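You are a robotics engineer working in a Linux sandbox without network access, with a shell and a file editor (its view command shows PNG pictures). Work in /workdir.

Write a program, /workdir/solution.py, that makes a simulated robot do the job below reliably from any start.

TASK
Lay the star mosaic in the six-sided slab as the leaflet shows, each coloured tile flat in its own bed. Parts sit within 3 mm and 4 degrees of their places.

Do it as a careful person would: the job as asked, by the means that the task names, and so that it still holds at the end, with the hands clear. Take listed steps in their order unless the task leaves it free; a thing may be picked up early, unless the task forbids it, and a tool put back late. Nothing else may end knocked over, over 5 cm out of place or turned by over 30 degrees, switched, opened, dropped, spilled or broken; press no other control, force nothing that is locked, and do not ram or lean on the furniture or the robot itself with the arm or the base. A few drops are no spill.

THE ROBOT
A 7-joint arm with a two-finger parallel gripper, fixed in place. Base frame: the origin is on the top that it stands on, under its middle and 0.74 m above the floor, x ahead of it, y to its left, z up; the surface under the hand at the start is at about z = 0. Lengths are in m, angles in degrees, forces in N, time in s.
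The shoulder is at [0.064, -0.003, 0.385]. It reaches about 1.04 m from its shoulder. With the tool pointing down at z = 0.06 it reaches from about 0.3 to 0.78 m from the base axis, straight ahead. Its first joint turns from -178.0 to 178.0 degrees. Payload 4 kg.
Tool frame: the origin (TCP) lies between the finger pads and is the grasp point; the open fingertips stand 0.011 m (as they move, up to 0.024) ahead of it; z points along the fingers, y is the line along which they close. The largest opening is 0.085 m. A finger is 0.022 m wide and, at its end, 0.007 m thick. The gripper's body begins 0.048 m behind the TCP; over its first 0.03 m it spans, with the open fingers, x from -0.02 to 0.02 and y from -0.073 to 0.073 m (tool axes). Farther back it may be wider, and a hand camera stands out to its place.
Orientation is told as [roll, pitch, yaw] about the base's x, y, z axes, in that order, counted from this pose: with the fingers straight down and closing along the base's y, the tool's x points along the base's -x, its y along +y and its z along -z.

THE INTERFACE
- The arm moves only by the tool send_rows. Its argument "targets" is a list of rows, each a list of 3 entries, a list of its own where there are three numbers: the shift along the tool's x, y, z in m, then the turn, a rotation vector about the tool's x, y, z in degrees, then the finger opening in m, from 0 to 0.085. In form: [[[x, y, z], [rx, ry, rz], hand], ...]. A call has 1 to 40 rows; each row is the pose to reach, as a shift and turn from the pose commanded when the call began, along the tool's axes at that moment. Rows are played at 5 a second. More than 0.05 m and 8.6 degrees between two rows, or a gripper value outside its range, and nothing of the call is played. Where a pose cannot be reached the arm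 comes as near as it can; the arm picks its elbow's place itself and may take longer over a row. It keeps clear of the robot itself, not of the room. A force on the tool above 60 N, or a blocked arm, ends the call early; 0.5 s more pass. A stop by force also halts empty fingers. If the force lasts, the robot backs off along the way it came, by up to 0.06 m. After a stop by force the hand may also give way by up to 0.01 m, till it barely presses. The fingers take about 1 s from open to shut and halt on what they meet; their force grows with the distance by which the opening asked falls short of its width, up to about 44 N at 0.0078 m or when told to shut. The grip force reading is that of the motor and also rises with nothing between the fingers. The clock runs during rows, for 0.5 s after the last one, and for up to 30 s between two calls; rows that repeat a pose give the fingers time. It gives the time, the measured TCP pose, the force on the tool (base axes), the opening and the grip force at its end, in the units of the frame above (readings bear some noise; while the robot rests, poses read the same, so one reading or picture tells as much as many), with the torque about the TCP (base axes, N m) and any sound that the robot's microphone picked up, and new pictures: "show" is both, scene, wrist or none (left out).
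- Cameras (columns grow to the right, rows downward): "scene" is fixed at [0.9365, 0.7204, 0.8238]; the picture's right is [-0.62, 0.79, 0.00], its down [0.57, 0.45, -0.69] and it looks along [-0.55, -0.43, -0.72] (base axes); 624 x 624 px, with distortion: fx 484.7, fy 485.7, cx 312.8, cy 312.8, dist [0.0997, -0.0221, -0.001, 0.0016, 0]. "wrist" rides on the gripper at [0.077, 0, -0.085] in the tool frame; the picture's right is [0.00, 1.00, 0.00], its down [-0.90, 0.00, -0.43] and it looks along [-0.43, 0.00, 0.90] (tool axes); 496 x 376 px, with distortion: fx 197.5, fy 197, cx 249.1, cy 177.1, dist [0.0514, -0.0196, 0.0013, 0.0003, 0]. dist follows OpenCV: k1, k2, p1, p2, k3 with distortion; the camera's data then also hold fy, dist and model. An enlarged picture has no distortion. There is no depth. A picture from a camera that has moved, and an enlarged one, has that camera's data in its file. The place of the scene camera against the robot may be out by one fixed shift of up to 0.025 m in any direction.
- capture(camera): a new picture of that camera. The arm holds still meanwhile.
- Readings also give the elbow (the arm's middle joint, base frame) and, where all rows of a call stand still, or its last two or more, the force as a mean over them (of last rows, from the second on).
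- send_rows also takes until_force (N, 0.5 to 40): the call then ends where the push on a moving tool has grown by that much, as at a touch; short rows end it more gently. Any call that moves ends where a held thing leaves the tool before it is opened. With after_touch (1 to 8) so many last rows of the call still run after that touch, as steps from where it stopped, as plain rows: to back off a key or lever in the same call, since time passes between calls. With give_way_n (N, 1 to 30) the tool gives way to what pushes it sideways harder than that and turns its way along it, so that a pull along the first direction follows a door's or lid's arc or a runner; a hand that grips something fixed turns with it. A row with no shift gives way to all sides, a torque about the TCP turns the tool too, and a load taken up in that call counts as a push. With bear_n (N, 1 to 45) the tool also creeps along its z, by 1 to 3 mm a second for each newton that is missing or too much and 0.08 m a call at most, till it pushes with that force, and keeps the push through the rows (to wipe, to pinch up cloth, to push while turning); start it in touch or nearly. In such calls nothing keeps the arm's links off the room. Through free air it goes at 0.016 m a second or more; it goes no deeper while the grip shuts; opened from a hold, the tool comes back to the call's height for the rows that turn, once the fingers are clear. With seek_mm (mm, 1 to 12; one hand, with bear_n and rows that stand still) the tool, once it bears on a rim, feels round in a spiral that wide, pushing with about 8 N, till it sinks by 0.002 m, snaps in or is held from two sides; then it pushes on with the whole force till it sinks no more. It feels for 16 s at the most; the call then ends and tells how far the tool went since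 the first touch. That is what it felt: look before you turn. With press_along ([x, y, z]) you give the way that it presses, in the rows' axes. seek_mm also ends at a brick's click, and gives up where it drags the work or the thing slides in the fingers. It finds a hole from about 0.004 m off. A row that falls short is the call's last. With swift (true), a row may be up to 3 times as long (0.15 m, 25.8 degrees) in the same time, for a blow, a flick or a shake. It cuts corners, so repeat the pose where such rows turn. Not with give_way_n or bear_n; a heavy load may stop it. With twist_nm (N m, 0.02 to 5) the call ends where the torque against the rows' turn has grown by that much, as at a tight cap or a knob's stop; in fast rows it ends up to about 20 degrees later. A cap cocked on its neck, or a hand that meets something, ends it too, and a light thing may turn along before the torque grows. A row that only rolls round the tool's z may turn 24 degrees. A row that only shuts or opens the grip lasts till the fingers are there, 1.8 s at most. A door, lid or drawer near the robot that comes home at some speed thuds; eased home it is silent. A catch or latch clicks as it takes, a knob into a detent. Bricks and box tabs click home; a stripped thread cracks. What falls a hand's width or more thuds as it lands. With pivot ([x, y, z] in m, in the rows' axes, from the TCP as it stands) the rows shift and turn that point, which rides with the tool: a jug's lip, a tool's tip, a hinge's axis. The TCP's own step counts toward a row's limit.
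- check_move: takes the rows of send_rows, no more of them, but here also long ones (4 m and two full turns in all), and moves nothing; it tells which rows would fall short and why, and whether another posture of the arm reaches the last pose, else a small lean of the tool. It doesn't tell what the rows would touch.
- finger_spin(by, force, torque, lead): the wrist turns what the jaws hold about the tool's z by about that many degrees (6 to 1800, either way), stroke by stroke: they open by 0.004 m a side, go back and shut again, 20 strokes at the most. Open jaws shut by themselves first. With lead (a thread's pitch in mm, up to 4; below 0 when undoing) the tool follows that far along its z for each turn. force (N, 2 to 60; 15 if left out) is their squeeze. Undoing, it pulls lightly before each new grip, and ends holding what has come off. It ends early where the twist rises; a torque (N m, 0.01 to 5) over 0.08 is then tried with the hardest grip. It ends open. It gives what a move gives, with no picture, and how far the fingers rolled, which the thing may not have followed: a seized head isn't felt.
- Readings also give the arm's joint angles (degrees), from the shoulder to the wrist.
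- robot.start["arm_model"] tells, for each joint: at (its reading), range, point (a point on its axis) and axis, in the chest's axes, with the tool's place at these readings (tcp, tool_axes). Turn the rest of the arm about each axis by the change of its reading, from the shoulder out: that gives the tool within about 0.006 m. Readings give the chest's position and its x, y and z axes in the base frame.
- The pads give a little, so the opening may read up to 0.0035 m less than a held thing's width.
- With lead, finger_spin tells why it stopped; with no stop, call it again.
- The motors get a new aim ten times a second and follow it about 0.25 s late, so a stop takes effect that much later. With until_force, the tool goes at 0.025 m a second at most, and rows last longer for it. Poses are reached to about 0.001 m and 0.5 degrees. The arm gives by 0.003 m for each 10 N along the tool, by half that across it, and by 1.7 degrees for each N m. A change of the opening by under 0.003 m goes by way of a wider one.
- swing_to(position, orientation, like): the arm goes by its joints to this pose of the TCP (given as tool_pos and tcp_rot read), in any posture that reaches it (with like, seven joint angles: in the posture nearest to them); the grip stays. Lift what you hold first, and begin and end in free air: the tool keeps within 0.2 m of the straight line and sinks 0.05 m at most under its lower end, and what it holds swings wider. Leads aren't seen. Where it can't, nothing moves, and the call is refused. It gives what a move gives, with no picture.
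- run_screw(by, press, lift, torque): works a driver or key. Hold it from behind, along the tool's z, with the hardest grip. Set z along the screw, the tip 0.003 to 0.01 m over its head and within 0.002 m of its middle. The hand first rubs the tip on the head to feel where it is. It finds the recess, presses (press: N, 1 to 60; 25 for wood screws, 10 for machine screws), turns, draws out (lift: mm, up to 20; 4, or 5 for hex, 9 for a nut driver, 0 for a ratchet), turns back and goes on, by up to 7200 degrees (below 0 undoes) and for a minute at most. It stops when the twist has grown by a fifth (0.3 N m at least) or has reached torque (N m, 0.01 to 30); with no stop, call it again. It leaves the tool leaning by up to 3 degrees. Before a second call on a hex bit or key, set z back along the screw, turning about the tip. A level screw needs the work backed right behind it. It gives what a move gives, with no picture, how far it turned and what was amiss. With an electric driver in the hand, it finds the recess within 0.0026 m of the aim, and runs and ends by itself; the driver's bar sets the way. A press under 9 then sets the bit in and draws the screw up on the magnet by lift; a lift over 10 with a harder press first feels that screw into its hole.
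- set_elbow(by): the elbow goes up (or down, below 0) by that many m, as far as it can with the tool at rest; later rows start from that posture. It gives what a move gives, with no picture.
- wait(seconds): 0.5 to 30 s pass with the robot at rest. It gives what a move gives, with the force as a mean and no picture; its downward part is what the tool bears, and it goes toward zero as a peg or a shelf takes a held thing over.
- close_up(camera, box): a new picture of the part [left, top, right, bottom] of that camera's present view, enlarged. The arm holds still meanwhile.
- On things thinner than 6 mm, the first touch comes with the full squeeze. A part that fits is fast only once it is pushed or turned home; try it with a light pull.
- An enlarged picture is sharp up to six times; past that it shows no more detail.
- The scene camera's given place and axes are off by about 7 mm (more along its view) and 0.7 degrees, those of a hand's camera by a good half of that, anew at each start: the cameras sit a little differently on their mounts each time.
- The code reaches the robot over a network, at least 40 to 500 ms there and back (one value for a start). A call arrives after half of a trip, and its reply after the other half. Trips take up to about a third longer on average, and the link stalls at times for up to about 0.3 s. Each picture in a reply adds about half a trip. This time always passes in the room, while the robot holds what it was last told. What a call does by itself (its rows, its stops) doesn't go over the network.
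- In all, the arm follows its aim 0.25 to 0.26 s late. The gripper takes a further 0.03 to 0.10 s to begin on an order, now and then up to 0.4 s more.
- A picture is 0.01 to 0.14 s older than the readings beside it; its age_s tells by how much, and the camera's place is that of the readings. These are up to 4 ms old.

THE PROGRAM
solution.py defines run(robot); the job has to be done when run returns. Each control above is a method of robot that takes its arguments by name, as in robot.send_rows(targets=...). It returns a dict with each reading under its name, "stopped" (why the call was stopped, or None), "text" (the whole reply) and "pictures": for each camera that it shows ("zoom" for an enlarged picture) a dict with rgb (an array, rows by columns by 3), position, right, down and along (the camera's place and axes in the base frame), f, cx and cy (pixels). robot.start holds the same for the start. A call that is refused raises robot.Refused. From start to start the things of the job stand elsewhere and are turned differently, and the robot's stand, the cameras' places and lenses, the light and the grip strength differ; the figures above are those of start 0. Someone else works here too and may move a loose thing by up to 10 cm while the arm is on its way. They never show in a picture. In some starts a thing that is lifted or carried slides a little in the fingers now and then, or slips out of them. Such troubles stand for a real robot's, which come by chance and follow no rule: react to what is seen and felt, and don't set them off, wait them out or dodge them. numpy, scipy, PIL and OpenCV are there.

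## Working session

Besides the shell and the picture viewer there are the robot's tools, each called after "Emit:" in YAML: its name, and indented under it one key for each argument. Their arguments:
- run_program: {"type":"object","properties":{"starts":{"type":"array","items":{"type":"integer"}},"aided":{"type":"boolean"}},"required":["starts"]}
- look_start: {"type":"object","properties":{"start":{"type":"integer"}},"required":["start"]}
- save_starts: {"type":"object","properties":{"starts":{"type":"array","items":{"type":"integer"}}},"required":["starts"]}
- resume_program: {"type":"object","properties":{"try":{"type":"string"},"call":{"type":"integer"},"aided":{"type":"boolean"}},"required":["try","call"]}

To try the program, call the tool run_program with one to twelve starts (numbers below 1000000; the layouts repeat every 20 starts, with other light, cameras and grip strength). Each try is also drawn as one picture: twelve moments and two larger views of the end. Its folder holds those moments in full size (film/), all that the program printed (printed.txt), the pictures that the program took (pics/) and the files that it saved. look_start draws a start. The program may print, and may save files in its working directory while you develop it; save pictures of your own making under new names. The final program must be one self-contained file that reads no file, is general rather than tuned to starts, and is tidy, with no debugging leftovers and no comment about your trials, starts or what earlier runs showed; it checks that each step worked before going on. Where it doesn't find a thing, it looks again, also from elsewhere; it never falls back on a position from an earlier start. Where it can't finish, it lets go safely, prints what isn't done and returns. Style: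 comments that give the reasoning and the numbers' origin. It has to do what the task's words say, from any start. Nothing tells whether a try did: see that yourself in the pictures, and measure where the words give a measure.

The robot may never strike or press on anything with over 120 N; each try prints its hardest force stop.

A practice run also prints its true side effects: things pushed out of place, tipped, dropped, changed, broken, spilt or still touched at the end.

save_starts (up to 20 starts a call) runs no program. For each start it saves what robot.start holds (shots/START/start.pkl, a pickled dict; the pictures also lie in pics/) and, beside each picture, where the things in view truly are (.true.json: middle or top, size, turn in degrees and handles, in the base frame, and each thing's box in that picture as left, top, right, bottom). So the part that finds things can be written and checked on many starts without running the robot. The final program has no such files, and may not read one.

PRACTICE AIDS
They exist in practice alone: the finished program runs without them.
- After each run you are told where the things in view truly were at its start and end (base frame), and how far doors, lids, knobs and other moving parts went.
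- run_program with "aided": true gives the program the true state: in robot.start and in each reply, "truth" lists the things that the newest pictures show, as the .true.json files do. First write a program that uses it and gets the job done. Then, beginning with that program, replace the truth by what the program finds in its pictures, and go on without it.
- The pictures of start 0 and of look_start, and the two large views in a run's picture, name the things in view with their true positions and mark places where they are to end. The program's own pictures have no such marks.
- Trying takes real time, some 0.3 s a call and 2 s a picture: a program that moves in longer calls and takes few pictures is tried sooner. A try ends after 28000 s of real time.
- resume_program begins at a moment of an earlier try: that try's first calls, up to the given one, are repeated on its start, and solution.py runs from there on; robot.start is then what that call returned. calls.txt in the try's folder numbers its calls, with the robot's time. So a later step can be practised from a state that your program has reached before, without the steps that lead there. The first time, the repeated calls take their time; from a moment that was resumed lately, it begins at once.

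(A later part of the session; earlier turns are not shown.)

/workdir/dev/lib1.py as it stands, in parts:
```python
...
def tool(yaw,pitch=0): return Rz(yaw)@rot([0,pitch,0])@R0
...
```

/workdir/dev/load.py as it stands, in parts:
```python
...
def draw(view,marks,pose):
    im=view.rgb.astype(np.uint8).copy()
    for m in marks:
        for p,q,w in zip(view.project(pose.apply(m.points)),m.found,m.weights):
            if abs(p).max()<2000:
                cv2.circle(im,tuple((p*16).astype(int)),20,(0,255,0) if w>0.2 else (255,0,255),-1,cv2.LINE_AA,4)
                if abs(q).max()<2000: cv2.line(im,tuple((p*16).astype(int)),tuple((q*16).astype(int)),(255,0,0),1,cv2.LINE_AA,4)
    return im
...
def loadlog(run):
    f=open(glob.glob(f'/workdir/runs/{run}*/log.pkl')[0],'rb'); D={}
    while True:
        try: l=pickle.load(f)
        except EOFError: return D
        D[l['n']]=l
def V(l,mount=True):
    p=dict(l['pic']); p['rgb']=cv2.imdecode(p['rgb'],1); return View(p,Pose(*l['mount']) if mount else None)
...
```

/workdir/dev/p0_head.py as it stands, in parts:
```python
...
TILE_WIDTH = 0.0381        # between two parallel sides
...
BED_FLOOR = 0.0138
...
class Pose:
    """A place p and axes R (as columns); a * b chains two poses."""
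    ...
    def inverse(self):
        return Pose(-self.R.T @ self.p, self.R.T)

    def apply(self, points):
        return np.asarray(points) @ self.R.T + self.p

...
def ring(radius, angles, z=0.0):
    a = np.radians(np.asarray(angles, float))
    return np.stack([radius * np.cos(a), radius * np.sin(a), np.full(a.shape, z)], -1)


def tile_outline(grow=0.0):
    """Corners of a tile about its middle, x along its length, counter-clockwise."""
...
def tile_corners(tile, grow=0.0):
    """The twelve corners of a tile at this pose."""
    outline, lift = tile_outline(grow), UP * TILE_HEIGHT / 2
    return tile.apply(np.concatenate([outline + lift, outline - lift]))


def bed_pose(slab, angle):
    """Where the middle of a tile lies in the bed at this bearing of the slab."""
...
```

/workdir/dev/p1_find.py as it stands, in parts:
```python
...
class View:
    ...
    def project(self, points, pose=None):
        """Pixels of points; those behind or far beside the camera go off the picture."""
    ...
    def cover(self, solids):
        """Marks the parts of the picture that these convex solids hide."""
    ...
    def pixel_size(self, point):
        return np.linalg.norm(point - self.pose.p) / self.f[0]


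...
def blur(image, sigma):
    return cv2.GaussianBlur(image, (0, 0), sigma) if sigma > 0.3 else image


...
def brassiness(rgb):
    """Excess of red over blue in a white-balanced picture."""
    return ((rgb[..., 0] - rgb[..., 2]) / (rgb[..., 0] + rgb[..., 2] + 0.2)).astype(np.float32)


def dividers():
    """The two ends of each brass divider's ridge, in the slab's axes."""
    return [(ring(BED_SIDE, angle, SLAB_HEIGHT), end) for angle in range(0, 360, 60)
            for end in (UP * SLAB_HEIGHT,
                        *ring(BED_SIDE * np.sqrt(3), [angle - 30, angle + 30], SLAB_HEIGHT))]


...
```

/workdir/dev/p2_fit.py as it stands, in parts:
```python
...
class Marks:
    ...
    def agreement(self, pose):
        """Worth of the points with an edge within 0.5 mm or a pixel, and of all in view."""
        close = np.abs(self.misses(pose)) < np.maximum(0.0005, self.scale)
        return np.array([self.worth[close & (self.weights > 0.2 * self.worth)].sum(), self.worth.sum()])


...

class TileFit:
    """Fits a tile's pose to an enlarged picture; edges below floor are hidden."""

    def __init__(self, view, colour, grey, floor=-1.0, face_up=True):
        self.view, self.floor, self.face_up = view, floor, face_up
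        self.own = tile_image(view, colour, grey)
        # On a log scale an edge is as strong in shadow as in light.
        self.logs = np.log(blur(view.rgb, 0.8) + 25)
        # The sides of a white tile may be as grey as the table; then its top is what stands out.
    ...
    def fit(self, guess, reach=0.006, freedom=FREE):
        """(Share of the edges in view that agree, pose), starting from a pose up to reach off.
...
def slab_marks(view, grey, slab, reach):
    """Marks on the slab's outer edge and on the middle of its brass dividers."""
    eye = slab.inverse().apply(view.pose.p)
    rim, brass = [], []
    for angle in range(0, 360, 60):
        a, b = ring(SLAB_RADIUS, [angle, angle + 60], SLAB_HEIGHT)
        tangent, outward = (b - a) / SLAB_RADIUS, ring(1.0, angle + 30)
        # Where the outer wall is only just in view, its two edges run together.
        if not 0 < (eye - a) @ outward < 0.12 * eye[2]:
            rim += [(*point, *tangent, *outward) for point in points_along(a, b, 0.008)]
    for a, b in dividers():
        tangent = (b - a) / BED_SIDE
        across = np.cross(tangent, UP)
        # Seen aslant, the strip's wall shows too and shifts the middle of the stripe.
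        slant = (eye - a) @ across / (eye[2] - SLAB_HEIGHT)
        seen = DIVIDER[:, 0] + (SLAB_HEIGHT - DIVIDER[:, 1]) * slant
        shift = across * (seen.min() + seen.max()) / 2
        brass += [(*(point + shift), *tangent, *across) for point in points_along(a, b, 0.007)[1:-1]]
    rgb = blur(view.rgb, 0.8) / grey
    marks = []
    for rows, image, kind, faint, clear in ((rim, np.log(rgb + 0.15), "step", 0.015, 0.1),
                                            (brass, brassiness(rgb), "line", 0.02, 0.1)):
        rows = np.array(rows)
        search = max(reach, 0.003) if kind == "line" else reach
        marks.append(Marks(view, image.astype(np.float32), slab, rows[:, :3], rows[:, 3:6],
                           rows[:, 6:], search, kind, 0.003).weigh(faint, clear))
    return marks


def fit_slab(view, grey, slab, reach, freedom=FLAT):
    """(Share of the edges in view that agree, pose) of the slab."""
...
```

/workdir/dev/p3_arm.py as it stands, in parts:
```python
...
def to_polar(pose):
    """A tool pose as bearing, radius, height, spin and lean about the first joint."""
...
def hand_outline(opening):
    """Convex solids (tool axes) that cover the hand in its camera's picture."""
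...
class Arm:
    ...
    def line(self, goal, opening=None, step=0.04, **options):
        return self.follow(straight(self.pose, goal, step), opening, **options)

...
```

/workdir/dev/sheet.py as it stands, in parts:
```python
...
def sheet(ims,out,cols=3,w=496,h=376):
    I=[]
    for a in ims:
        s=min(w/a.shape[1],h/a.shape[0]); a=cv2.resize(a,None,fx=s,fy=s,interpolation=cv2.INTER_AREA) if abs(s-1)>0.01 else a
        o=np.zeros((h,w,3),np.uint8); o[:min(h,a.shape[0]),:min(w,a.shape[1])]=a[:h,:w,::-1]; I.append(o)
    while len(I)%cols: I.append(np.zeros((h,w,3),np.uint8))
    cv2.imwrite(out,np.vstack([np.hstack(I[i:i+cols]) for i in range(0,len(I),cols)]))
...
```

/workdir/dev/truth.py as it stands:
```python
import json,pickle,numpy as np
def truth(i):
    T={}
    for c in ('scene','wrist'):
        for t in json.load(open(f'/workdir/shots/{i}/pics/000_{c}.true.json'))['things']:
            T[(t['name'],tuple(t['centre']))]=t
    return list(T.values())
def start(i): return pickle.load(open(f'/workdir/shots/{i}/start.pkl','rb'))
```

View /workdir/view/a.png

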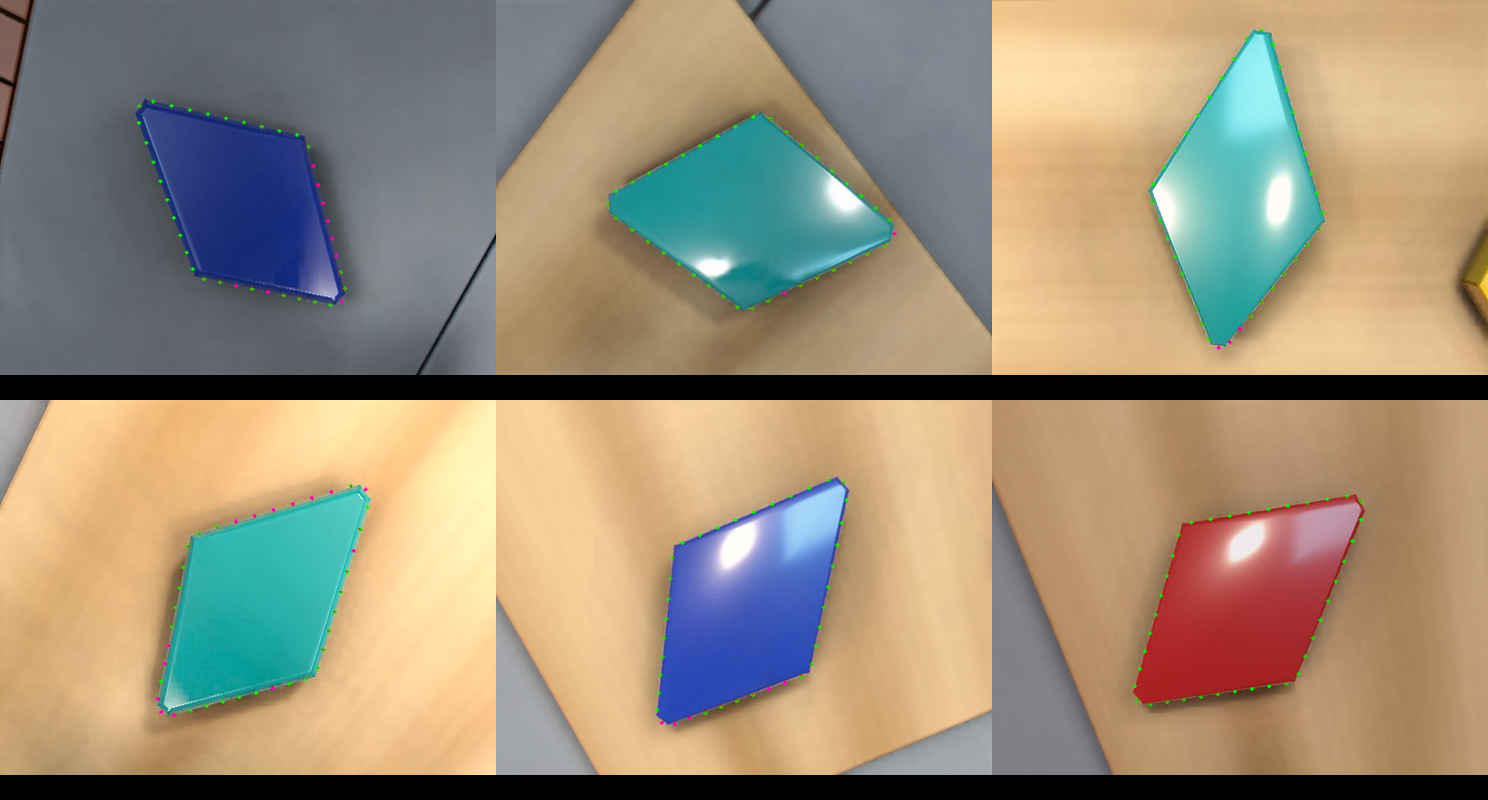

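```bash
cd /workdir && cat > dev/t_seat.py <<'E'
exec(open('/workdir/dev/load.py').read())
import re
run=sys.argv[1]; D=loadlog(run); txt=open(glob.glob(f'/workdir/runs/{run}*/out.txt')[0]).read(); ims=[]
for m in re.finditer(r'seated (\w+) (\d+) @.*?#(\d+)',txt,re.S):
    col,ang,n=m[1],int(m[2]),int(m[3]); l=D[n]; v=V(l); slab=Pose(*l['slab']); bed=bed_pose(slab,ang)
    f=TileFit(v,col,l['grey'],floor=BED_FLOOR+0.007)
    q,tile=f.fit(bed,0.0025,[9,9,1,1e-3,1e-3,9])
    v.cover([tile_corners(bed_pose(slab,a),0.0005) for a in l['laid'] if a!=ang]+[tile_corners(tile)])
    q2,s2=fit_slab(v,l['grey'],slab,0.003,[2,2,1e-3,1e-3,1e-3,0.3])
    def jut(b): return 1000*(np.abs((b.inverse()*tile).apply(tile_outline())@ring(1.0,(60,120)).T).max()-TILE_WIDTH/2)
    mk=slab_marks(v,l['grey'],s2,0.001)
    print(col,ang,n,'q %.2f z %.1f'%(q,tile.p[2]*1000),'slabq %.2f'%q2,sum(k.agreement(s2) for k in mk),((s2.p-slab.p)*1000).round(1)[:2],'jut old %.1f new %.1f'%(jut(bed),jut(bed_pose(s2,ang))))
    ims.append(draw(v,mk,s2))
sheet(ims[-6:],'/workdir/view/a.png',3,496,400)
E
python dev/t_seat.py 007_start1
```

```text
yellow 30 11 q 1.00 z 20.9 slabq 0.76 [33. 44.] [0.5 0.9] jut old 1.3 new 0.4
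yellow 150 16 q 0.97 z 25.8 slabq 0.78 [31. 37.] [ 0.9 -0.6] jut old 0.5 new 0.7
yellow 270 23 q 0.97 z 21.6 slabq 0.55 [22. 32.] [ 0.2 -1. ] jut old 0.9 new 1.5
red 90 28 q 0.92 z 20.6 slabq 0.33 [12. 27.] [-0.6 -0.8] jut old 1.3 new 1.2
red 210 33 q 0.95 z 20.9 slabq 0.53 [21. 25.] [-0.9  0.5] jut old 1.5 new 1.0
red 330 38 q 1.00 z 22.2 slabq 0.30 [14. 24.] [ 0.3 -0.6] jut old 0.4 new 0.5
red 330 41 q 0.87 z 21.6 slabq 0.45 [18. 31.] [-1.5  0.1] jut old 1.3 new 0.7
blue 0 46 q 0.92 z 22.1 slabq 0.42 [17. 23.] [-0.2 -1. ] jut old 1.4 new 0.6
blue 0 50 q 0.97 z 21.4 slabq 0.45 [19. 25.] [1.4 1.4] jut old 1.9 new 0.9
blue 180 60 q 1.00 z 21.4 slabq 0.53 [21. 29.] [1.3 0.5] jut old 1.1 new 0.4
teal 60 65 q 0.97 z 21.3 slabq 0.55 [22. 30.] [0.  0.2] jut old 0.5 new 0.4
white 120 99 q 1.00 z 20.8 slabq 0.50 [20. 31.] [-1.1  0.3] jut old 0.9 new 0.9
white 300 104 q 1.00 z 20.9 slabq 0.50 [20. 20.] [-0.3 -0.7] jut old 0.9 new 0.4
yellow 30 106 q 1.00 z 20.1 slabq 0.35 [14. 20.] [-0.6 -0.6] jut old 1.2 new 0.6
yellow 150 107 q 1.00 z 20.4 slabq 0.33 [13. 20.] [-0.7  0.4] jut old 0.4 new 0.8
yellow 270 108 q 0.63 z 22.8 slabq 0.23 [ 8. 20.] [ 1. -0.] jut old 1.3 new 1.7
red 90 110 q 1.00 z 20.5 slabq 0.45 [18. 24.] [ 0.  -0.3] jut old 0.7 new 0.5
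red 210 111 q 0.89 z 20.6 slabq 0.68 [27. 30.] [0.3 0.3] jut old 0.6 new 0.9
red 330 112 q 0.97 z 19.5 slabq 0.47 [20. 25.] [-1.   0.3] jut old 1.2 new 1.0
blue 0 113 q 0.89 z 22.0 slabq 0.45 [18. 31.] [-0.5  0.1] jut old 0.6 new 0.8
blue 0 115 q 0.97 z 21.3 slabq 0.47 [20. 21.] [ 1.6 -1.7] jut old 2.8 new 1.0
blue 180 117 q 0.97 z 21.5 slabq 0.38 [15. 29.] [0.9 0.1] jut old 0.8 new 0.7
teal 60 118 q 1.00 z 21.0 slabq 0.65 [26. 33.] [ 0.3 -0.5] jut old 0.5 new 0.5
white 120 119 q 1.00 z 20.7 slabq 0.47 [19. 30.] [ 0.2 -0.2] jut old 0.7 new 0.8
white 300 120 q 0.97 z 21.0 slabq 0.45 [18. 29.] [-0.8  1.3] jut old 1.2 new 0.5
blue 0 122 q 0.97 z 21.6 slabq 0.47 [19. 32.] [-0.6  0.5] jut old 1.1 new 0.6
yellow 30 147 q 0.89 z 20.4 slabq 0.30 [12. 17.] [0.4 0. ] jut old 0.7 new 1.2
yellow 150 148 q 1.00 z 20.2 slabq 0.25 [10. 14.] [-0.1  0.7] jut old 0.8 new 0.9
yellow 270 149 q 0.61 z 21.6 slabq 0.30 [13. 19.] [0.1 1.2] jut old 1.2 new 2.3
red 90 151 q 0.95 z 20.5 slabq 0.38 [14. 20.] [-0.2 -0.7] jut old 1.3 new 0.8
red 210 152 q 0.95 z 20.4 slabq 0.70 [28. 29.] [-0.1 -0. ] jut old 1.2 new 1.0
red 330 153 q 0.97 z 20.6 slabq 0.40 [16. 24.] [-0.7 -0.1] jut old 0.8 new 0.3
blue 0 154 q 0.92 z 21.7 slabq 0.53 [21. 30.] [-0.9 -0.4] jut old 1.1 new 1.0
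blue 180 155 q 1.00 z 21.5 slabq 0.50 [20. 30.] [ 1.1 -0.2] jut old 1.1 new 0.6
teal 60 156 q 0.97 z 22.1 slabq 0.53 [21. 28.] [-0.3 -1.2] jut old 0.5 new 0.9
white 120 157 q 1.00 z 20.7 slabq 0.53 [21. 31.] [-0.1 -0.9] jut old 0.4 new 0.8
white 300 158 q 0.97 z 20.8 slabq 0.65 [26. 37.] [-0.6  0.4] jut old 0.9 new 0.4
yellow 30 187 q 1.00 z 20.0 slabq 0.35 [13. 21.] [-1.  -0.1] jut old 0.9 new 1.2
yellow 150 188 q 0.97 z 20.4 slabq 0.25 [10. 13.] [0.3 0.8] jut old 1.0 new 0.6
yellow 270 189 q 0.66 z 19.9 slabq 0.23 [11. 19.] [0.2 0.8] jut old 1.3 new 2.3
red 90 191 q 0.97 z 20.4 slabq 0.42 [17. 21.] [ 0.2 -0.5] jut old 1.2 new 0.7
red 210 192 q 0.84 z 21.0 slabq 0.70 [28. 30.] [-0.   0.4] jut old 0.9 new 1.0
red 330 193 q 0.95 z 19.8 slabq 0.50 [20. 28.] [-0.7  0.2] jut old 0.8 new 0.4
blue 0 194 q 0.92 z 21.4 slabq 0.57 [23. 30.] [-1.  -0.5] jut old 1.2 new 0.8
blue 180 195 q 1.00 z 21.2 slabq 0.53 [21. 33.] [ 1.1 -0.1] jut old 1.0 new 0.6
teal 60 196 q 0.97 z 20.9 slabq 0.55 [22. 32.] [-0.1 -0.9] jut old 0.3 new 0.7
white 120 197 q 1.00 z 21.0 slabq 0.50 [20. 31.] [ 0.2 -0.5] jut old 0.8 new 0.8
white 300 198 q 0.97 z 21.1 slabq 0.65 [27. 38.] [-0.5  0.9] jut old 0.9 new 0.5
```

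View /workdir/view/a.png

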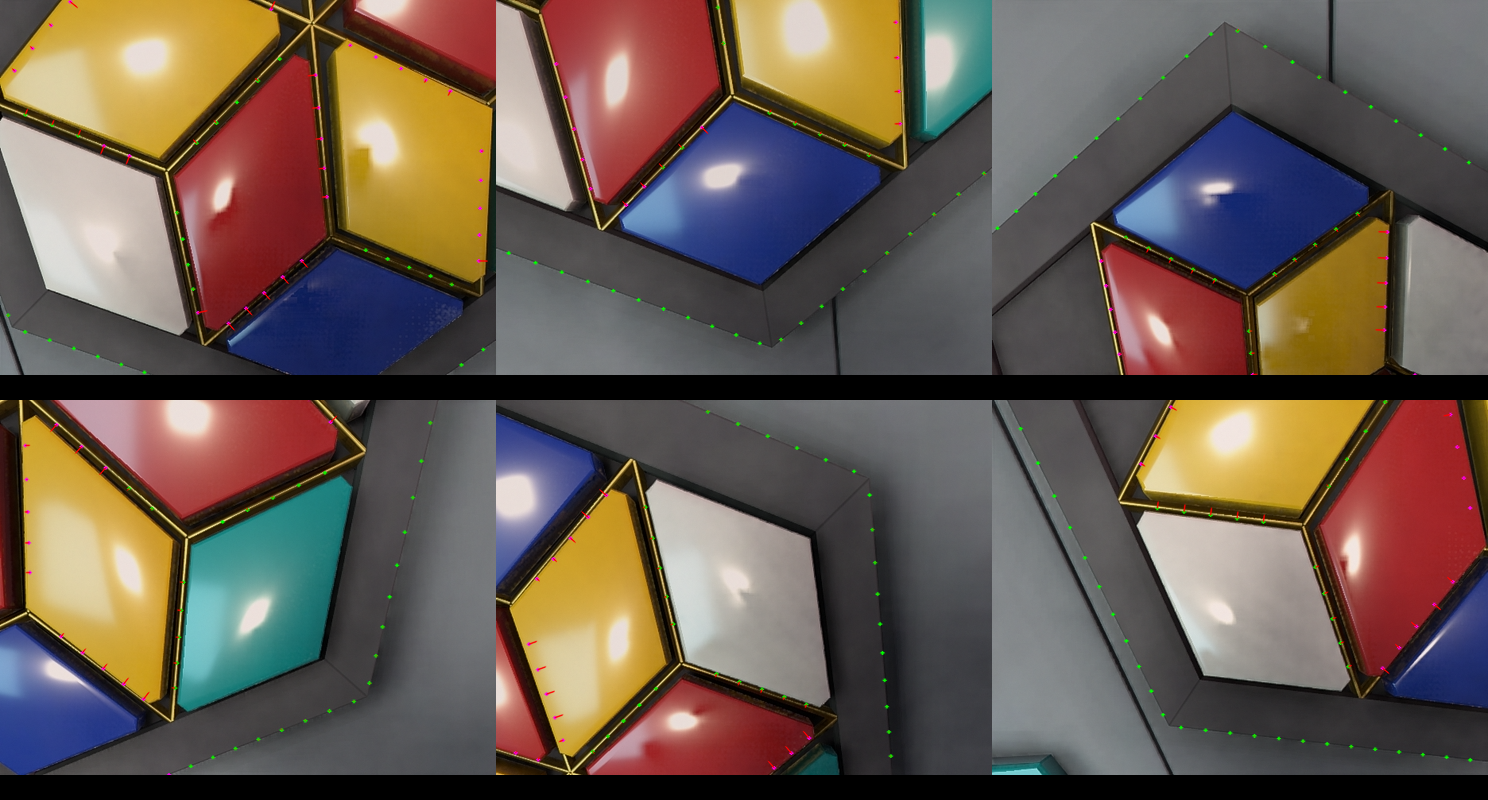

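```bash
cd /workdir && python - <<'E'
p='dev/p2_fit.py'; s=open(p).read()
s=s.replace('''    rgb = blur(view.rgb, 0.8) / grey
    marks = []
    for rows, image, kind, faint, clear in ((rim, np.log(rgb + 0.15), "step", 0.015, 0.1),
                                            (brass, brassiness(rgb), "line", 0.02, 0.1)):''','''    rgb = blur(view.rgb, 0.8) / grey
    # Red and yellow tiles are as warm in colour as brass, but not as narrow.
    warmth = brassiness(rgb) if not MODE else (rgb[..., 0] - rgb[..., 2]).astype(np.float32) if MODE == 2 else brassiness(rgb)
    stripes = warmth - without_stripes(warmth, 0.008 / view.pixel_size(slab.p)) if MODE else warmth
    marks = []
    for rows, image, kind, faint, clear in ((rim, np.log(rgb + 0.15), "step", 0.015, 0.1),
                                            (brass, stripes, "line", 0.02, 0.1)):''')
s=s.replace('''class TileFit:''','''def without_stripes(image, width):
    """The image with bright stripes up to so many pixels wide rubbed out."""
    return cv2.morphologyEx(image, cv2.MORPH_OPEN, np.ones((2 * round(width / 2) + 1,) * 2, np.uint8))


MODE = 1
class TileFit:''')
open(p,'w').write(s)
E
cat > dev/t_seat.py <<'E'
exec(open('/workdir/dev/load.py').read())
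import re
run=sys.argv[1]; D=loadlog(run); txt=open(glob.glob(f'/workdir/runs/{run}*/out.txt')[0]).read()
for MODE in (0,1,2):
  ims=[]; R=[]
  for m in re.finditer(r'seated (\w+) (\d+) @.*?#(\d+)',txt,re.S):
    col,ang,n=m[1],int(m[2]),int(m[3]); l=D[n]; v=V(l); slab=Pose(*l['slab']); bed=bed_pose(slab,ang)
    v2=V(l); v2.rgb=without_stripes(v2.rgb,0.002/v.pixel_size(bed.p))
    f=TileFit(v2,col,l['grey'],floor=BED_FLOOR+0.007)
    q,tile=f.fit(bed,0.0025,[9,9,1,1e-3,1e-3,9])
    v.cover([tile_corners(bed_pose(slab,a),0.0005) for a in l['laid'] if a!=ang]+[tile_corners(tile)])
    q2,s2=fit_slab(v,l['grey'],slab,0.003,[2,2,1e-3,1e-3,1e-3,0.3])
    def jut(b): return 1000*(np.abs((b.inverse()*tile).apply(tile_outline())@ring(1.0,(60,120)).T).max()-TILE_WIDTH/2)
    mk=slab_marks(v,l['grey'],s2,0.001); ag=sum(k.agreement(s2) for k in mk)
    R.append((q,ag[0]/ag[1],jut(bed_pose(s2,ang)),tile.p[2]*1000))
    if n in (108,149,189,23,28,147): ims.append(draw(v,mk+[f.marks(tile,0.0006)][:0],s2)); 
  R=np.array(R); print(MODE,'q',np.sort(R[:,0])[:5].round(2),'slab',R[:,1].mean().round(2),R[:,1].min().round(2),'jut',np.sort(R[:,2])[-8:].round(1),R[:,2].mean().round(2),'z',R[:,3].min().round(1),R[:,3].max().round(1))
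  # oblique views
  E=[]
  for m in re.finditer(r'fit_slab -> \(([\d.]+),.*?#(\d+)',txt):
    l=D[int(m[2])]
    if l['slab'] is None: continue
    v=V(l); slab=Pose(*l['slab']); tool=Pose(*l['tool'])
    v.cover([tool.apply(s) for s in hand_outline(l['gap'])]+[tile_corners(bed_pose(slab,a),0.003) for a in l['laid']]+([tile_corners(tool*Pose(*l['held']),0.004)] if l['held'] else []))
    q,s=fit_slab(v,l['grey'],slab,0.003); E.append(q)
  print('   oblique',np.round(E,2))
sheet(ims[-6:],'/workdir/view/a.png',3,496,400)
E
python dev/t_seat.py 007_start1
```

```text
0 q [0.55 0.58 0.58 0.63 0.89] slab 0.71 0.38 jut [1.1 1.2 1.2 1.3 1.5 1.7 1.7 2.1] 0.8 z 19.9 28.1
   oblique [1.   0.99 1.   0.9  1.   0.98 0.85 0.98 0.98 0.96 0.98 0.86 0.98 1.   0.97 0.93 0.9  0.91 0.91 0.93 0.92 0.91]
1 q [0.55 0.58 0.58 0.63 0.89] slab 0.73 0.38 jut [1.2 1.3 1.4 1.4 1.6 1.7 2.  2.3] 0.81 z 19.9 28.1
   oblique [1.   0.99 1.   0.92 1.   0.98 0.85 0.98 0.98 0.93 0.98 0.86 0.98 1.   0.97 0.93 0.9  0.91 0.91 0.93 0.92 0.91]
2 q [0.55 0.58 0.58 0.63 0.89] slab 0.84 0.31 jut [1.2 1.2 1.4 1.4 1.5 1.9 2.1 2.2] 0.84 z 19.9 28.1
   oblique [0.75 0.79 0.72 0.92 0.86 0.85 0.91 0.98 0.98 0.9  0.95 0.86 0.98 1.   0.97 0.93 0.9  0.91 0.91 0.93 0.92 0.91]
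```

View /workdir/view/a.png

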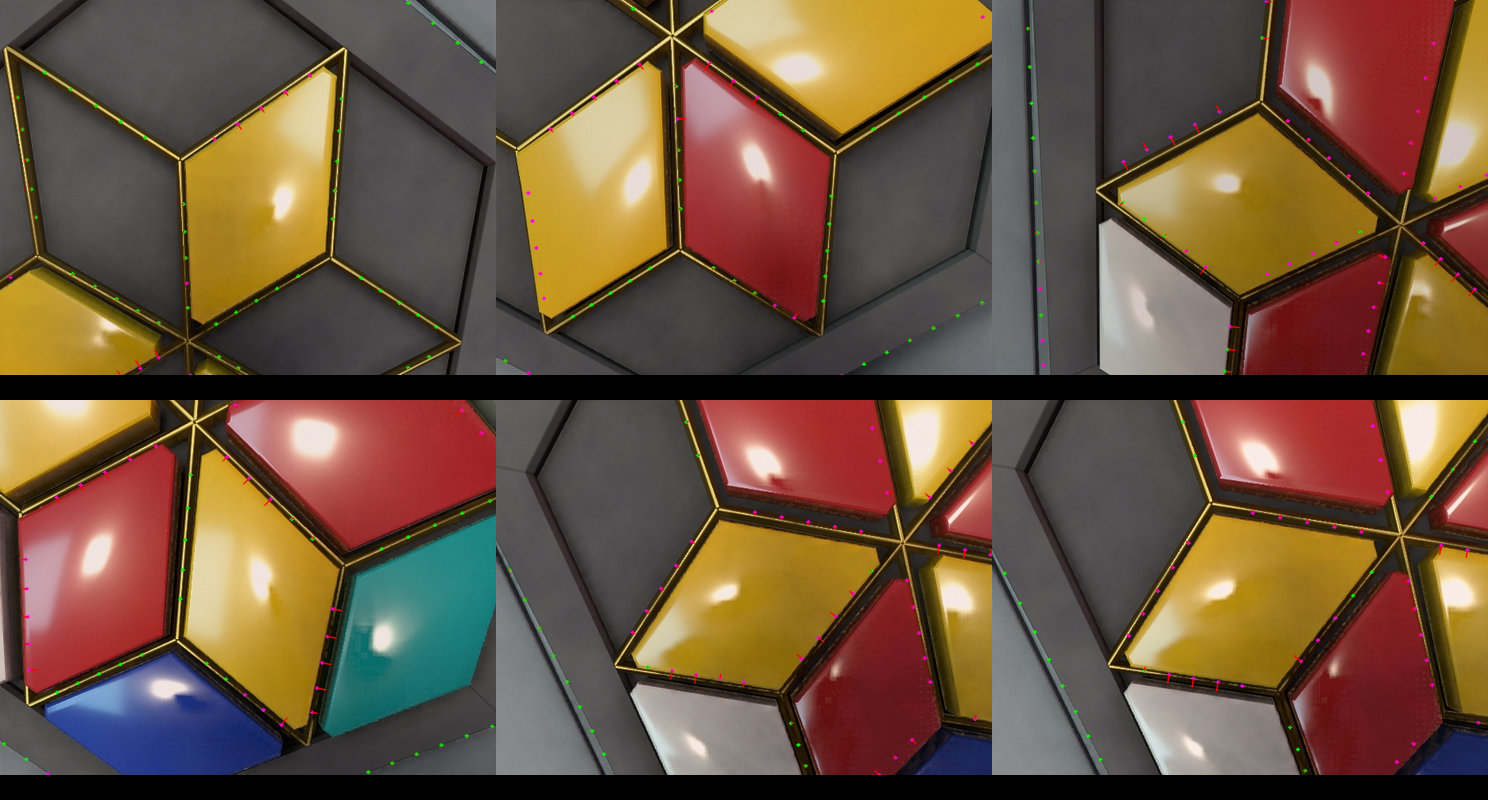

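```bash
cd /workdir && grep -n -B3 -A22 "#105" runs/007_start1/out.txt | cut -c1-190
```

```text
556-  = -> True 
557-= -> True 
558-go -> True [51.69, 0.32, 0.17, -269.33, 0.0, 0.0] j[60, 25, 12, 129, -12, 27, -76] e0.76
559:fit_slab -> (0.969,<316.3 198.7 0.0 y91.0 t0.0>) #105 [err [ 0.3 -0.3 -9. ] y-1.0 tilt0 six-si]
560-seated yellow 30 @544
561-  go -> True [58.24, 0.34, 0.09, -282.5, 0.0, 0.0] j[64, 40, 8, 127, -21, 14, -82] e0.71
562-  seatfit 1.00 <0.4 1.0 0.0 y-0.7 t0.0> #106 [err [-0.1  0.7 -0.2] y-0.8 tilt0 yellow]
563-  seatfit 1.00 <0.4 1.1 0.2 y-0.7 t1.5> #106 [err [-0.1  0.7  0. ] y-0.8 tilt0 yellow]
564-= -> True 
565-seated yellow 150 @547
566-  go -> True [48.23, 0.31, 0.09, -296.47, 0.0, 0.0] j[54, 39, 8, 132, -29, 11, -87] e0.71
567-  seatfit 1.00 <-0.3 -0.2 0.0 y-0.2 t0.0> #107 [err [-0.7  0.3 -0.2] y-0.3 tilt0 yellow]
568-  seatfit 0.97 <-0.3 -0.2 0.5 y-0.3 t0.4> #107 [err [-0.7  0.3  0.3] y-0.3 tilt0 yellow]
569-= -> True 
570-seated yellow 270 @549
571-  go -> True [43.45, 0.4, 0.09, -306.29, 0.0, 0.0] j[55, 43, 17, 116, -29, 24, -98] e0.69
572-  seatfit 0.47 <1.0 1.1 0.0 y-3.3 t0.0> #108 [err [ 0.5 -0.5 -0.2] y-4.4 tilt0 yellow]
573-  seatfit 0.58 <1.2 0.7 2.0 y-2.1 t11.9> #108 [err [ 0.8 -0.9  1.8] y-3.1 tilt0 yellow]
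574-  fit_slab -> (0.929,<315.8 199.7 0.0 y91.0 t0.0>) #109 [err [-0.2  0.7 -9. ] y-1.0 tilt0 six-si]
575-  seatfit 1.00 <0.1 1.1 0.0 y0.2 t0.0> #109 [err [-0.8  0.6 -0.2] y-0.8 tilt0 yellow]
576-  seatfit 1.00 <0.1 1.1 -0.1 y0.2 t1.1> #109 [err [-0.8  0.6 -0.3] y-0.8 tilt0 yellow]
577-= -> True 
578-seated red 90 @552
579-  go -> True [53.4, 0.34, 0.09, -316.46, 0.0, 0.0] j[63, 40, 14, 127, -34, 16, -103] e0.70
580-  seatfit 0.97 <-0.1 0.3 0.0 y-1.0 t0.0> #110 [err [-0.4  0.6 -0.2] y-0.9 tilt0 red ti]
581-  seatfit 0.97 <-0.0 0.0 1.0 y-0.7 t4.9> #110 [err [-0.5  0.9  0.8] y-0.7 tilt0 red ti]
```

```bash
cd /workdir && cat > /tmp/a.py <<'E'
exec(open('/workdir/dev/load.py').read())
for run in ('007_start1','010_start114','010_start104','010_start100'):
    D=loadlog(run); R={}
    for n,l in D.items():
        p=l['pic']
        if p['position'][2]>0.6: continue
        R[n]=Pose(*l['tool']).inverse().apply(np.array(p['position']))
    m=np.median(list(R.values()),0)
    print(run,len(R),[(n,round(float(np.linalg.norm(r-m)*1000),1),round(D[n]['pic'].get('age_s',-1),2)) for n,r in R.items() if np.linalg.norm(r-m)>0.0003])
E
python /tmp/a.py; grep -n "def go" -A6 runs/007_start1/solution.py
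```

```text
007_start1 197 [(1, 1.8, 0.03), (2, 1.8, 0.05), (3, 0.4, 0.04), (4, 0.5, 0.04), (5, 1.9, 0.02), (6, 2.0, 0.04), (7, 1.8, 0.02), (8, 1.6, 0.03), (9, 1.7, 0.04), (10, 1.8, 0.02), (11, 1.6, 0.03), (12, 1.4, 0.02), (13, 1.5, 0.02), (14, 2.0, 0.02), (15, 2.0, 0.02), (16, 2.0, 0.04), (17, 1.9, 0.04), (18, 1.6, 0.03), (19, 1.8, 0.04), (20, 1.0, 0.04), (21, 1.4, 0.05), (22, 1.5, 0.03), (23, 1.8, 0.02), (24, 2.0, 0.02), (25, 1.8, 0.04), (26, 0.7, 0.02), (27, 0.8, 0.02), (28, 0.8, 0.02), (29, 1.6, 0.02), (30, 0.4, 0.05), (31, 0.5, 0.03), (32, 0.7, 0.04), (33, 0.5, 0.04), (34, 0.9, 0.02), (35, 1.0, 0.03), (36, 1.5, 0.02), (37, 1.4, 0.03), (38, 1.6, 0.03), (39, 1.7, 0.03), (40, 1.1, 0.03), (41, 0.6, 0.03), (42, 0.8, 0.03), (43, 0.9, 0.04), (44, 1.2, 0.03), (45, 1.3, 0.04), (46, 1.1, 0.02), (47, 1.1, 0.02), (48, 1.1, 0.03), (49, 2.0, 0.04), (50, 1.8, 0.05), (51, 1.8, 0.03), (52, 1.5, 0.03), (53, 1.3, 0.04), (54, 1.6, 0.03), (56, 2.0, 0.02), (57, 1.7, 0.02), (58, 1.7, 0.05), (59, 1.6, 0.04), (60, 2.3, 0.04), (61, 2.1, 0.04), (62, 0.9, 0.04), (63, 1.9, 0.02), (64, 1.9, 0.05), (65, 2.2, 0.04), (66, 1.9, 0.05), (67, 1.7, 0.03), (68, 2.0, 0.04), (69, 0.5, 0.05), (72, 0.5, 0.03), (73, 0.7, 0.02), (76, 0.3, 0.04), (79, 0.6, 0.03), (80, 0.4, 0.03), (81, 0.5, 0.03), (82, 0.6, 0.04), (85, 0.3, 0.05), (86, 0.3, 0.03), (87, 0.4, 0.04), (88, 0.4, 0.05), (91, 0.4, 0.04), (92, 0.4, 0.04), (93, 0.3, 0.04), (94, 0.3, 0.04), (95, 1.0, 0.02), (96, 1.0, 0.04), (100, 0.3, 0.03), (101, 0.3, 0.03), (102, 0.8, 0.04), (103, 0.8, 0.02), (104, 1.3, 0.04), (105, 0.8, 0.05), (106, 0.7, 0.02), (108, 0.4, 0.03), (109, 0.4, 0.05), (110, 0.4, 0.02), (111, 0.7, 0.04), (112, 0.5, 0.03), (113, 0.5, 0.02), (114, 0.5, 0.02), (115, 1.6, 0.04), (116, 1.7, 0.04), (117, 0.8, 0.03), (118, 1.1, 0.04), (119, 0.6, 0.05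), (122, 0.4, 0.02), (123, 0.6, 0.02), (124, 0.4, 0.03), (125, 0.3, 0.04), (127, 0.4, 0.04), (128, 0.5, 0.02), (131, 0.4, 0.04), (132, 0.5, 0.04), (135, 0.5, 0.02), (136, 0.4, 0.03), (137, 0.4, 0.04), (144, 0.5, 0.04), (147, 0.7, 0.02), (148, 0.4, 0.04), (149, 0.6, 0.02), (150, 0.7, 0.02), (151, 0.3, 0.03), (152, 0.7, 0.04), (153, 0.4, 0.03), (155, 0.4, 0.02), (157, 0.7, 0.05), (158, 0.7, 0.04), (159, 1.1, 0.04), (161, 0.6, 0.04), (166, 0.5, 0.01), (167, 0.5, 0.03), (168, 0.3, 0.05), (169, 0.6, 0.04), (173, 0.3, 0.05), (176, 0.6, 0.03), (177, 0.4, 0.02), (178, 0.4, 0.03), (179, 0.6, 0.03), (180, 0.4, 0.04), (181, 0.5, 0.04), (182, 0.3, 0.04), (185, 0.6, 0.03), (186, 0.4, 0.03), (188, 0.5, 0.04), (189, 0.8, 0.03), (190, 0.8, 0.04), (192, 0.7, 0.05), (193, 0.6, 0.03), (194, 0.9, 0.04), (195, 0.4, 0.02), (197, 0.5, 0.02), (198, 0.8, 0.05)]
010_start114 42 [(2, 1.1, 0.04), (3, 1.2, 0.05), (4, 1.2, 0.01), (5, 1.6, 0.03), (6, 1.4, 0.04), (7, 0.6, 0.04), (8, 1.3, 0.04), (9, 0.4, 0.04), (10, 1.0, 0.04), (11, 1.3, 0.04), (12, 0.4, 0.03), (13, 1.9, 0.04), (14, 1.8, 0.04), (16, 0.3, 0.02), (17, 0.9, 0.03), (18, 1.1, 0.05), (19, 0.4, 0.03), (20, 1.2, 0.04), (21, 1.7, 0.02), (23, 0.6, 0.02), (24, 0.8, 0.03), (25, 0.4, 0.02), (26, 0.7, 0.03), (27, 0.8, 0.02), (28, 2.2, 0.05), (29, 1.7, 0.02), (31, 1.5, 0.04), (32, 1.5, 0.04), (33, 2.0, 0.02), (34, 1.6, 0.02), (35, 1.9, 0.03), (36, 2.0, 0.05), (38, 0.6, 0.02), (39, 0.4, 0.03), (40, 0.5, 0.04), (41, 0.5, 0.02), (43, 0.6, 0.03), (45, 0.6, 0.03), (46, 0.6, 0.02), (47, 0.6, 0.02), (48, 1.5, 0.02)]
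010_start104 39 [(2, 0.8, 0.04), (3, 0.4, 0.02), (4, 0.5, 0.04), (5, 1.0, 0.03), (6, 1.1, 0.04), (7, 0.7, 0.03), (8, 0.7, 0.03), (9, 0.8, 0.04), (10, 0.5, 0.04), (11, 0.5, 0.02), (12, 0.5, 0.04), (13, 0.4, 0.02), (14, 0.7, 0.03), (16, 0.4, 0.02), (17, 0.4, 0.04), (18, 0.6, 0.02), (20, 0.6, 0.04), (21, 0.7, 0.03), (24, 0.7, 0.04), (25, 0.7, 0.04), (26, 1.3, 0.02), (27, 1.5, 0.04), (29, 0.8, 0.04), (30, 0.9, 0.01), (31, 0.6, 0.02), (32, 1.3, 0.03), (33, 1.2, 0.02), (34, 0.9, 0.03), (35, 1.0, 0.03), (36, 1.0, 0.03), (37, 1.1, 0.04), (38, 1.1, 0.03), (39, 1.7, 0.03), (41, 0.3, 0.02), (42, 0.4, 0.04), (43, 0.5, 0.04), (44, 0.3, 0.03)]
010_start100 33 [(2, 0.5, 0.03), (3, 1.1, 0.03), (4, 1.1, 0.03), (5, 1.0, 0.04), (6, 1.1, 0.04), (7, 0.7, 0.04), (8, 0.8, 0.03), (9, 0.7, 0.04), (10, 0.7, 0.05), (11, 0.6, 0.03), (12, 1.0, 0.03), (13, 0.9, 0.02), (14, 1.0, 0.05), (15, 0.8, 0.04), (16, 0.7, 0.04), (17, 0.9, 0.03), (18, 1.0, 0.03), (20, 0.8, 0.05), (21, 1.1, 0.03), (22, 1.1, 0.04), (23, 1.3, 0.02), (24, 1.2, 0.05), (26, 0.6, 0.03), (27, 0.5, 0.03), (28, 0.8, 0.05), (29, 0.6, 0.05), (30, 0.8, 0.02), (31, 0.6, 0.05), (32, 0.9, 0.05), (34, 1.1, 0.05), (35, 1.1, 0.02), (36, 0.8, 0.02), (37, 0.8, 0.05)]
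968:    def go(self, goal, opening=None, then=()):
969-        """Travels to the goal; two rows at rest let the arm settle for a picture."""
970-        rows = self.way_to(goal, then)
971-        return rows is not None and self.arm.follow(rows + [goal] * 2, opening)
972-
973-    def view_from_above(self, point, distance, spin_change=0):
974-        """Brings the camera over the point, as squarely as reach and leaflet allow."""
```

```bash
cd /workdir && cat > /tmp/a.py <<'E'
exec(open('/workdir/dev/load.py').read())
D=loadlog('007_start1'); ims=[]
for n in (107,108,109,149,189,23):
    l=D[n]; v=V(l); slab=Pose(*l['slab']); im=v.rgb.astype(np.uint8).copy()
    for a,b in dividers():
        p=v.project(slab.apply(np.array([a,b])))
        cv2.line(im,tuple((p[0]*16).astype(int)),tuple((p[1]*16).astype(int)),(0,255,0),1,cv2.LINE_AA,4)
    ims.append(im); p=l['pic']; print(n,v.rgb.shape,p['f'],p.get('fy'),p['cx'],p['cy'],np.round(p['position'],4),np.round(p['along'],3),[k for k in p if k not in('rgb',)][-4:], slab.p.round(4))
sheet(ims,'/workdir/view/a.png',3,496,400)
rows=[]
for n,l in D.items():
    p=l['pic']
    if p['position'][2]>0.6: continue
    tool=Pose(*l['tool']); v=V(l,False); rel=tool.inverse()*v.pose
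    rows.append((n,tool,v.pose,rel))
m=np.array([0.077,0,-0.085])
A=np.concatenate([np.hstack([t.R,np.eye(3)]) for n,t,c,r in rows]); b=np.concatenate([c.p-t.p for n,t,c,r in rows])
x=np.linalg.lstsq(A,b,rcond=None)[0]; print('fit',(x*1000).round(2),'res',((A@x-b).reshape(-1,3).std(0)*1000).round(2))
for n,t,c,r in rows[2:60:4]: print(n,to_polar(t).round(2)[:4],((c.p-t.apply(x[:3]))*1000).round(2),(r.p*1000).round(1))
E
python /tmp/a.py
```

```text
107 (375, 496, 3) 517.0 None 241.7 453.6 [0.2972 0.1626 0.1777] [-0.162  0.396 -0.904] ['f', 'cx', 'cy', 'age_s'] [0.3163 0.1987 0.    ]
108 (375, 496, 3) 524.1 None 239.2 459.8 [0.3622 0.2013 0.1784] [-0.052  0.431 -0.901] ['f', 'cx', 'cy', 'age_s'] [0.3163 0.1987 0.    ]
109 (375, 496, 3) 197.8 None 249.6 176.8 [0.3622 0.2013 0.1783] [-0.052  0.431 -0.901] ['f', 'cx', 'cy', 'age_s'] [0.3163 0.1987 0.    ]
149 (375, 496, 3) 524.5 None 246.9 460.1 [0.3614 0.2013 0.1786] [ 0.14   0.407 -0.902] ['f', 'cx', 'cy', 'age_s'] [0.3158 0.1992 0.    ]
189 (375, 496, 3) 527.9 None 246.9 463.1 [0.3607 0.2036 0.1767] [ 0.15   0.399 -0.905] ['f', 'cx', 'cy', 'age_s'] [0.3156 0.1993 0.    ]
23 (375, 496, 3) 517.0 None 241.7 453.6 [0.3588 0.2037 0.1774] [-0.365 -0.228 -0.903] ['f', 'cx', 'cy', 'age_s'] [0.3165 0.1999 0.    ]
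fit [ 76.85   0.03 -84.61   0.38   0.96  -0.51] res [0.2  0.17 0.19]
3 [  37.85    0.33    0.19 -269.95] [ 0.11  0.75 -0.84] [ 76.3  -0.5 -83.8]
7 [-13.09   0.37   0.14 -77.31] [ 0.53  0.74 -0.48] [ 77.6   0.6 -84.1]
11 [ 33.33   0.36   0.09 -63.13] [ 0.32  0.73 -0.48] [ 76.9   0.8 -84.1]
15 [  34.13    0.28    0.07 -122.73] [ 0.3   1.09 -0.44] [ 77.9   0.4 -84.2]
19 [  26.44    0.3     0.14 -175.84] [ 0.46  1.13 -0.58] [ 77.8  -0.7 -84. ]
23 [  34.82    0.28    0.09 -183.22] [ 0.3   1.23 -0.81] [ 77.8  -0.9 -83.8]
27 [  42.91    0.29    0.07 -251.71] [ 0.16  1.18 -0.18] [ 76.4  -1.1 -84.4]
31 [  29.7     0.32    0.07 -298.79] [ 0.01  0.81 -0.56] [ 76.2   0.  -83.9]
35 [  -8.08    0.25    0.07 -311.42] [ 0.82  1.09 -0.31] [ 75.5   0.3 -84.3]
39 [  43.08    0.29    0.09 -190.78] [ 0.3   1.08 -0.98] [ 77.7  -0.7 -83.6]
43 [ -42.92    0.34    0.06 -257.59] [ 0.3   1.13 -0.34] [ 75.7   0.3 -84.3]
47 [  58.88    0.37    0.09 -267.58] [ 0.63  1.12 -0.68] [ 76.9  -1.3 -83.9]
51 [ 36.41   0.4    0.09 -67.41] [ 0.46  0.94 -0.07] [ 76.9   1.1 -84.5]
56 [  57.32    0.43    0.14 -177.32] [ 0.52  1.09 -0.44] [ 78.1  -0.1 -84.2]
60 [  10.34    0.26    0.09 -104.94] [ 0.61  1.2  -0.44] [ 78.1   0.5 -84.2]
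```

View /workdir/view/a.png

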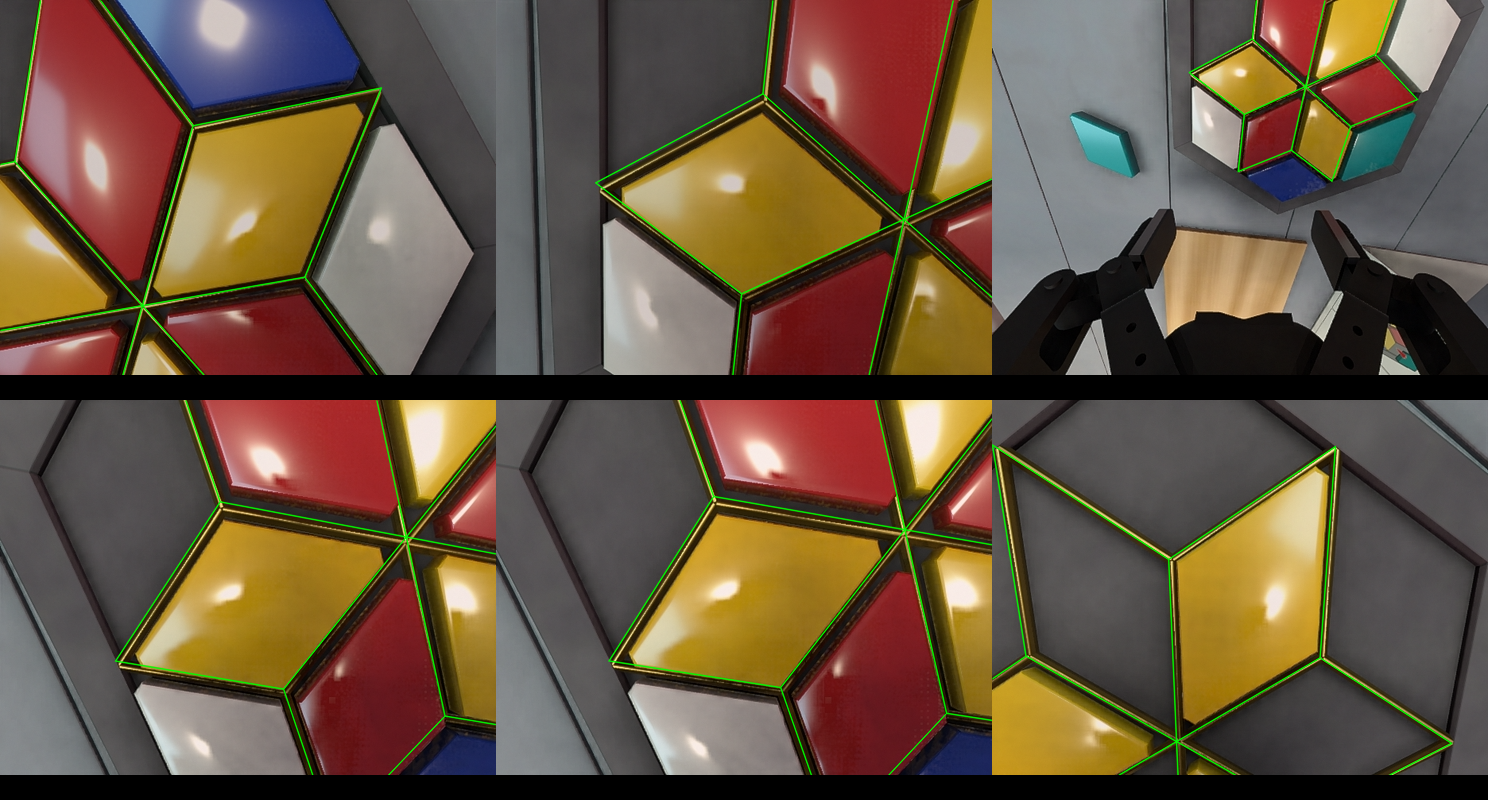

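```bash
cd /workdir && cat > /tmp/a.py <<'E'
exec(open('/workdir/dev/load.py').read())
import re
for f in sorted(glob.glob('/workdir/runs/0[01][0789]*/log.pkl')):
    run=f.split('/')[-2]; D=loadlog(run); rows=[]
    for n,l in D.items():
        p=l['pic']
        if p['position'][2]>0.6: continue
        rows.append((Pose(*l['tool']),np.array(p['position'])))
    if len(rows)<10: continue
    A=np.concatenate([np.hstack([t.R,np.eye(3)]) for t,c in rows]); b=np.concatenate([c-t.p for t,c in rows])
    x=np.linalg.lstsq(A,b,rcond=None)[0]
    d=np.array([c-t.apply([0.077,0,-0.085]) for t,c in rows])
    txt=open(f.replace('log.pkl','out.txt')).read()
    E=np.array([list(map(float,m[1].split())) for m in re.finditer(r'best -> \((?:0\.9|1\.0).*?\[err \[([^\]]*)\]',txt)])
    print(run,'mount',(x[:3]*1000).round(1),'delta',(d.mean(0)*1000).round(2),(d.std(0)*1000).round(2),'camerr',E.mean(0).round(1)[:2],len(E))
E
python /tmp/a.py
```

```text
007_start1 mount [ 76.9   0.  -84.6] delta [ 0.34  1.03 -0.9 ] [0.21 0.2  0.19] camerr [0.1 1.3] 44
008_start3 mount [ 76.8   0.  -84.6] delta [ 0.91 -0.97 -0.96] [0.21 0.18 0.24] camerr [ 0.9 -1. ] 2
009_start12 mount [ 76.8  -0.  -84.5] delta [ 0.84 -0.02 -0.86] [0.19 0.24 0.18] camerr [ 0.7 -0.3] 6
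009_start3 mount [ 76.8  -0.  -84.6] delta [ 0.84 -0.91 -0.96] [0.25 0.23 0.19] camerr [ 1.  -0.9] 12
009_start7 mount [ 76.8   0.1 -84.7] delta [ 0.56  0.77 -0.71] [0.19 0.24 0.18] camerr [0.4 0.4] 2
010_start100 mount [ 76.9  -0.  -84.5] delta [-0.77  0.57 -0.76] [0.21 0.21 0.17] camerr [-2.2  0.1] 4
010_start102 mount [ 76.9   0.  -84.5] delta [-0.47  1.14 -0.94] [0.25 0.25 0.2 ] camerr [-0.4  1.2] 4
010_start104 mount [ 76.7  -0.  -84.6] delta [-0.76 -0.43 -0.71] [0.33 0.25 0.29] camerr [-1.1 -1. ] 3
010_start105 mount [ 76.8  -0.  -84.6] delta [ 1.12 -0.44 -0.87] [0.24 0.34 0.23] camerr [ 1.6 -0.7] 3
010_start109 mount [ 76.8  -0.  -84.6] delta [-1.01 -0.53 -0.85] [0.22 0.31 0.27] camerr [-1.4 -0.8] 3
010_start113 mount [ 76.8  -0.  -84.6] delta [-0.94 -0.36 -0.75] [0.28 0.26 0.18] camerr [-0.6 -0.6] 4
010_start114 mount [ 76.9   0.  -84.4] delta [ 0.81 -0.85 -0.93] [0.31 0.29 0.26] camerr [ 0.1 -1.4] 6
```

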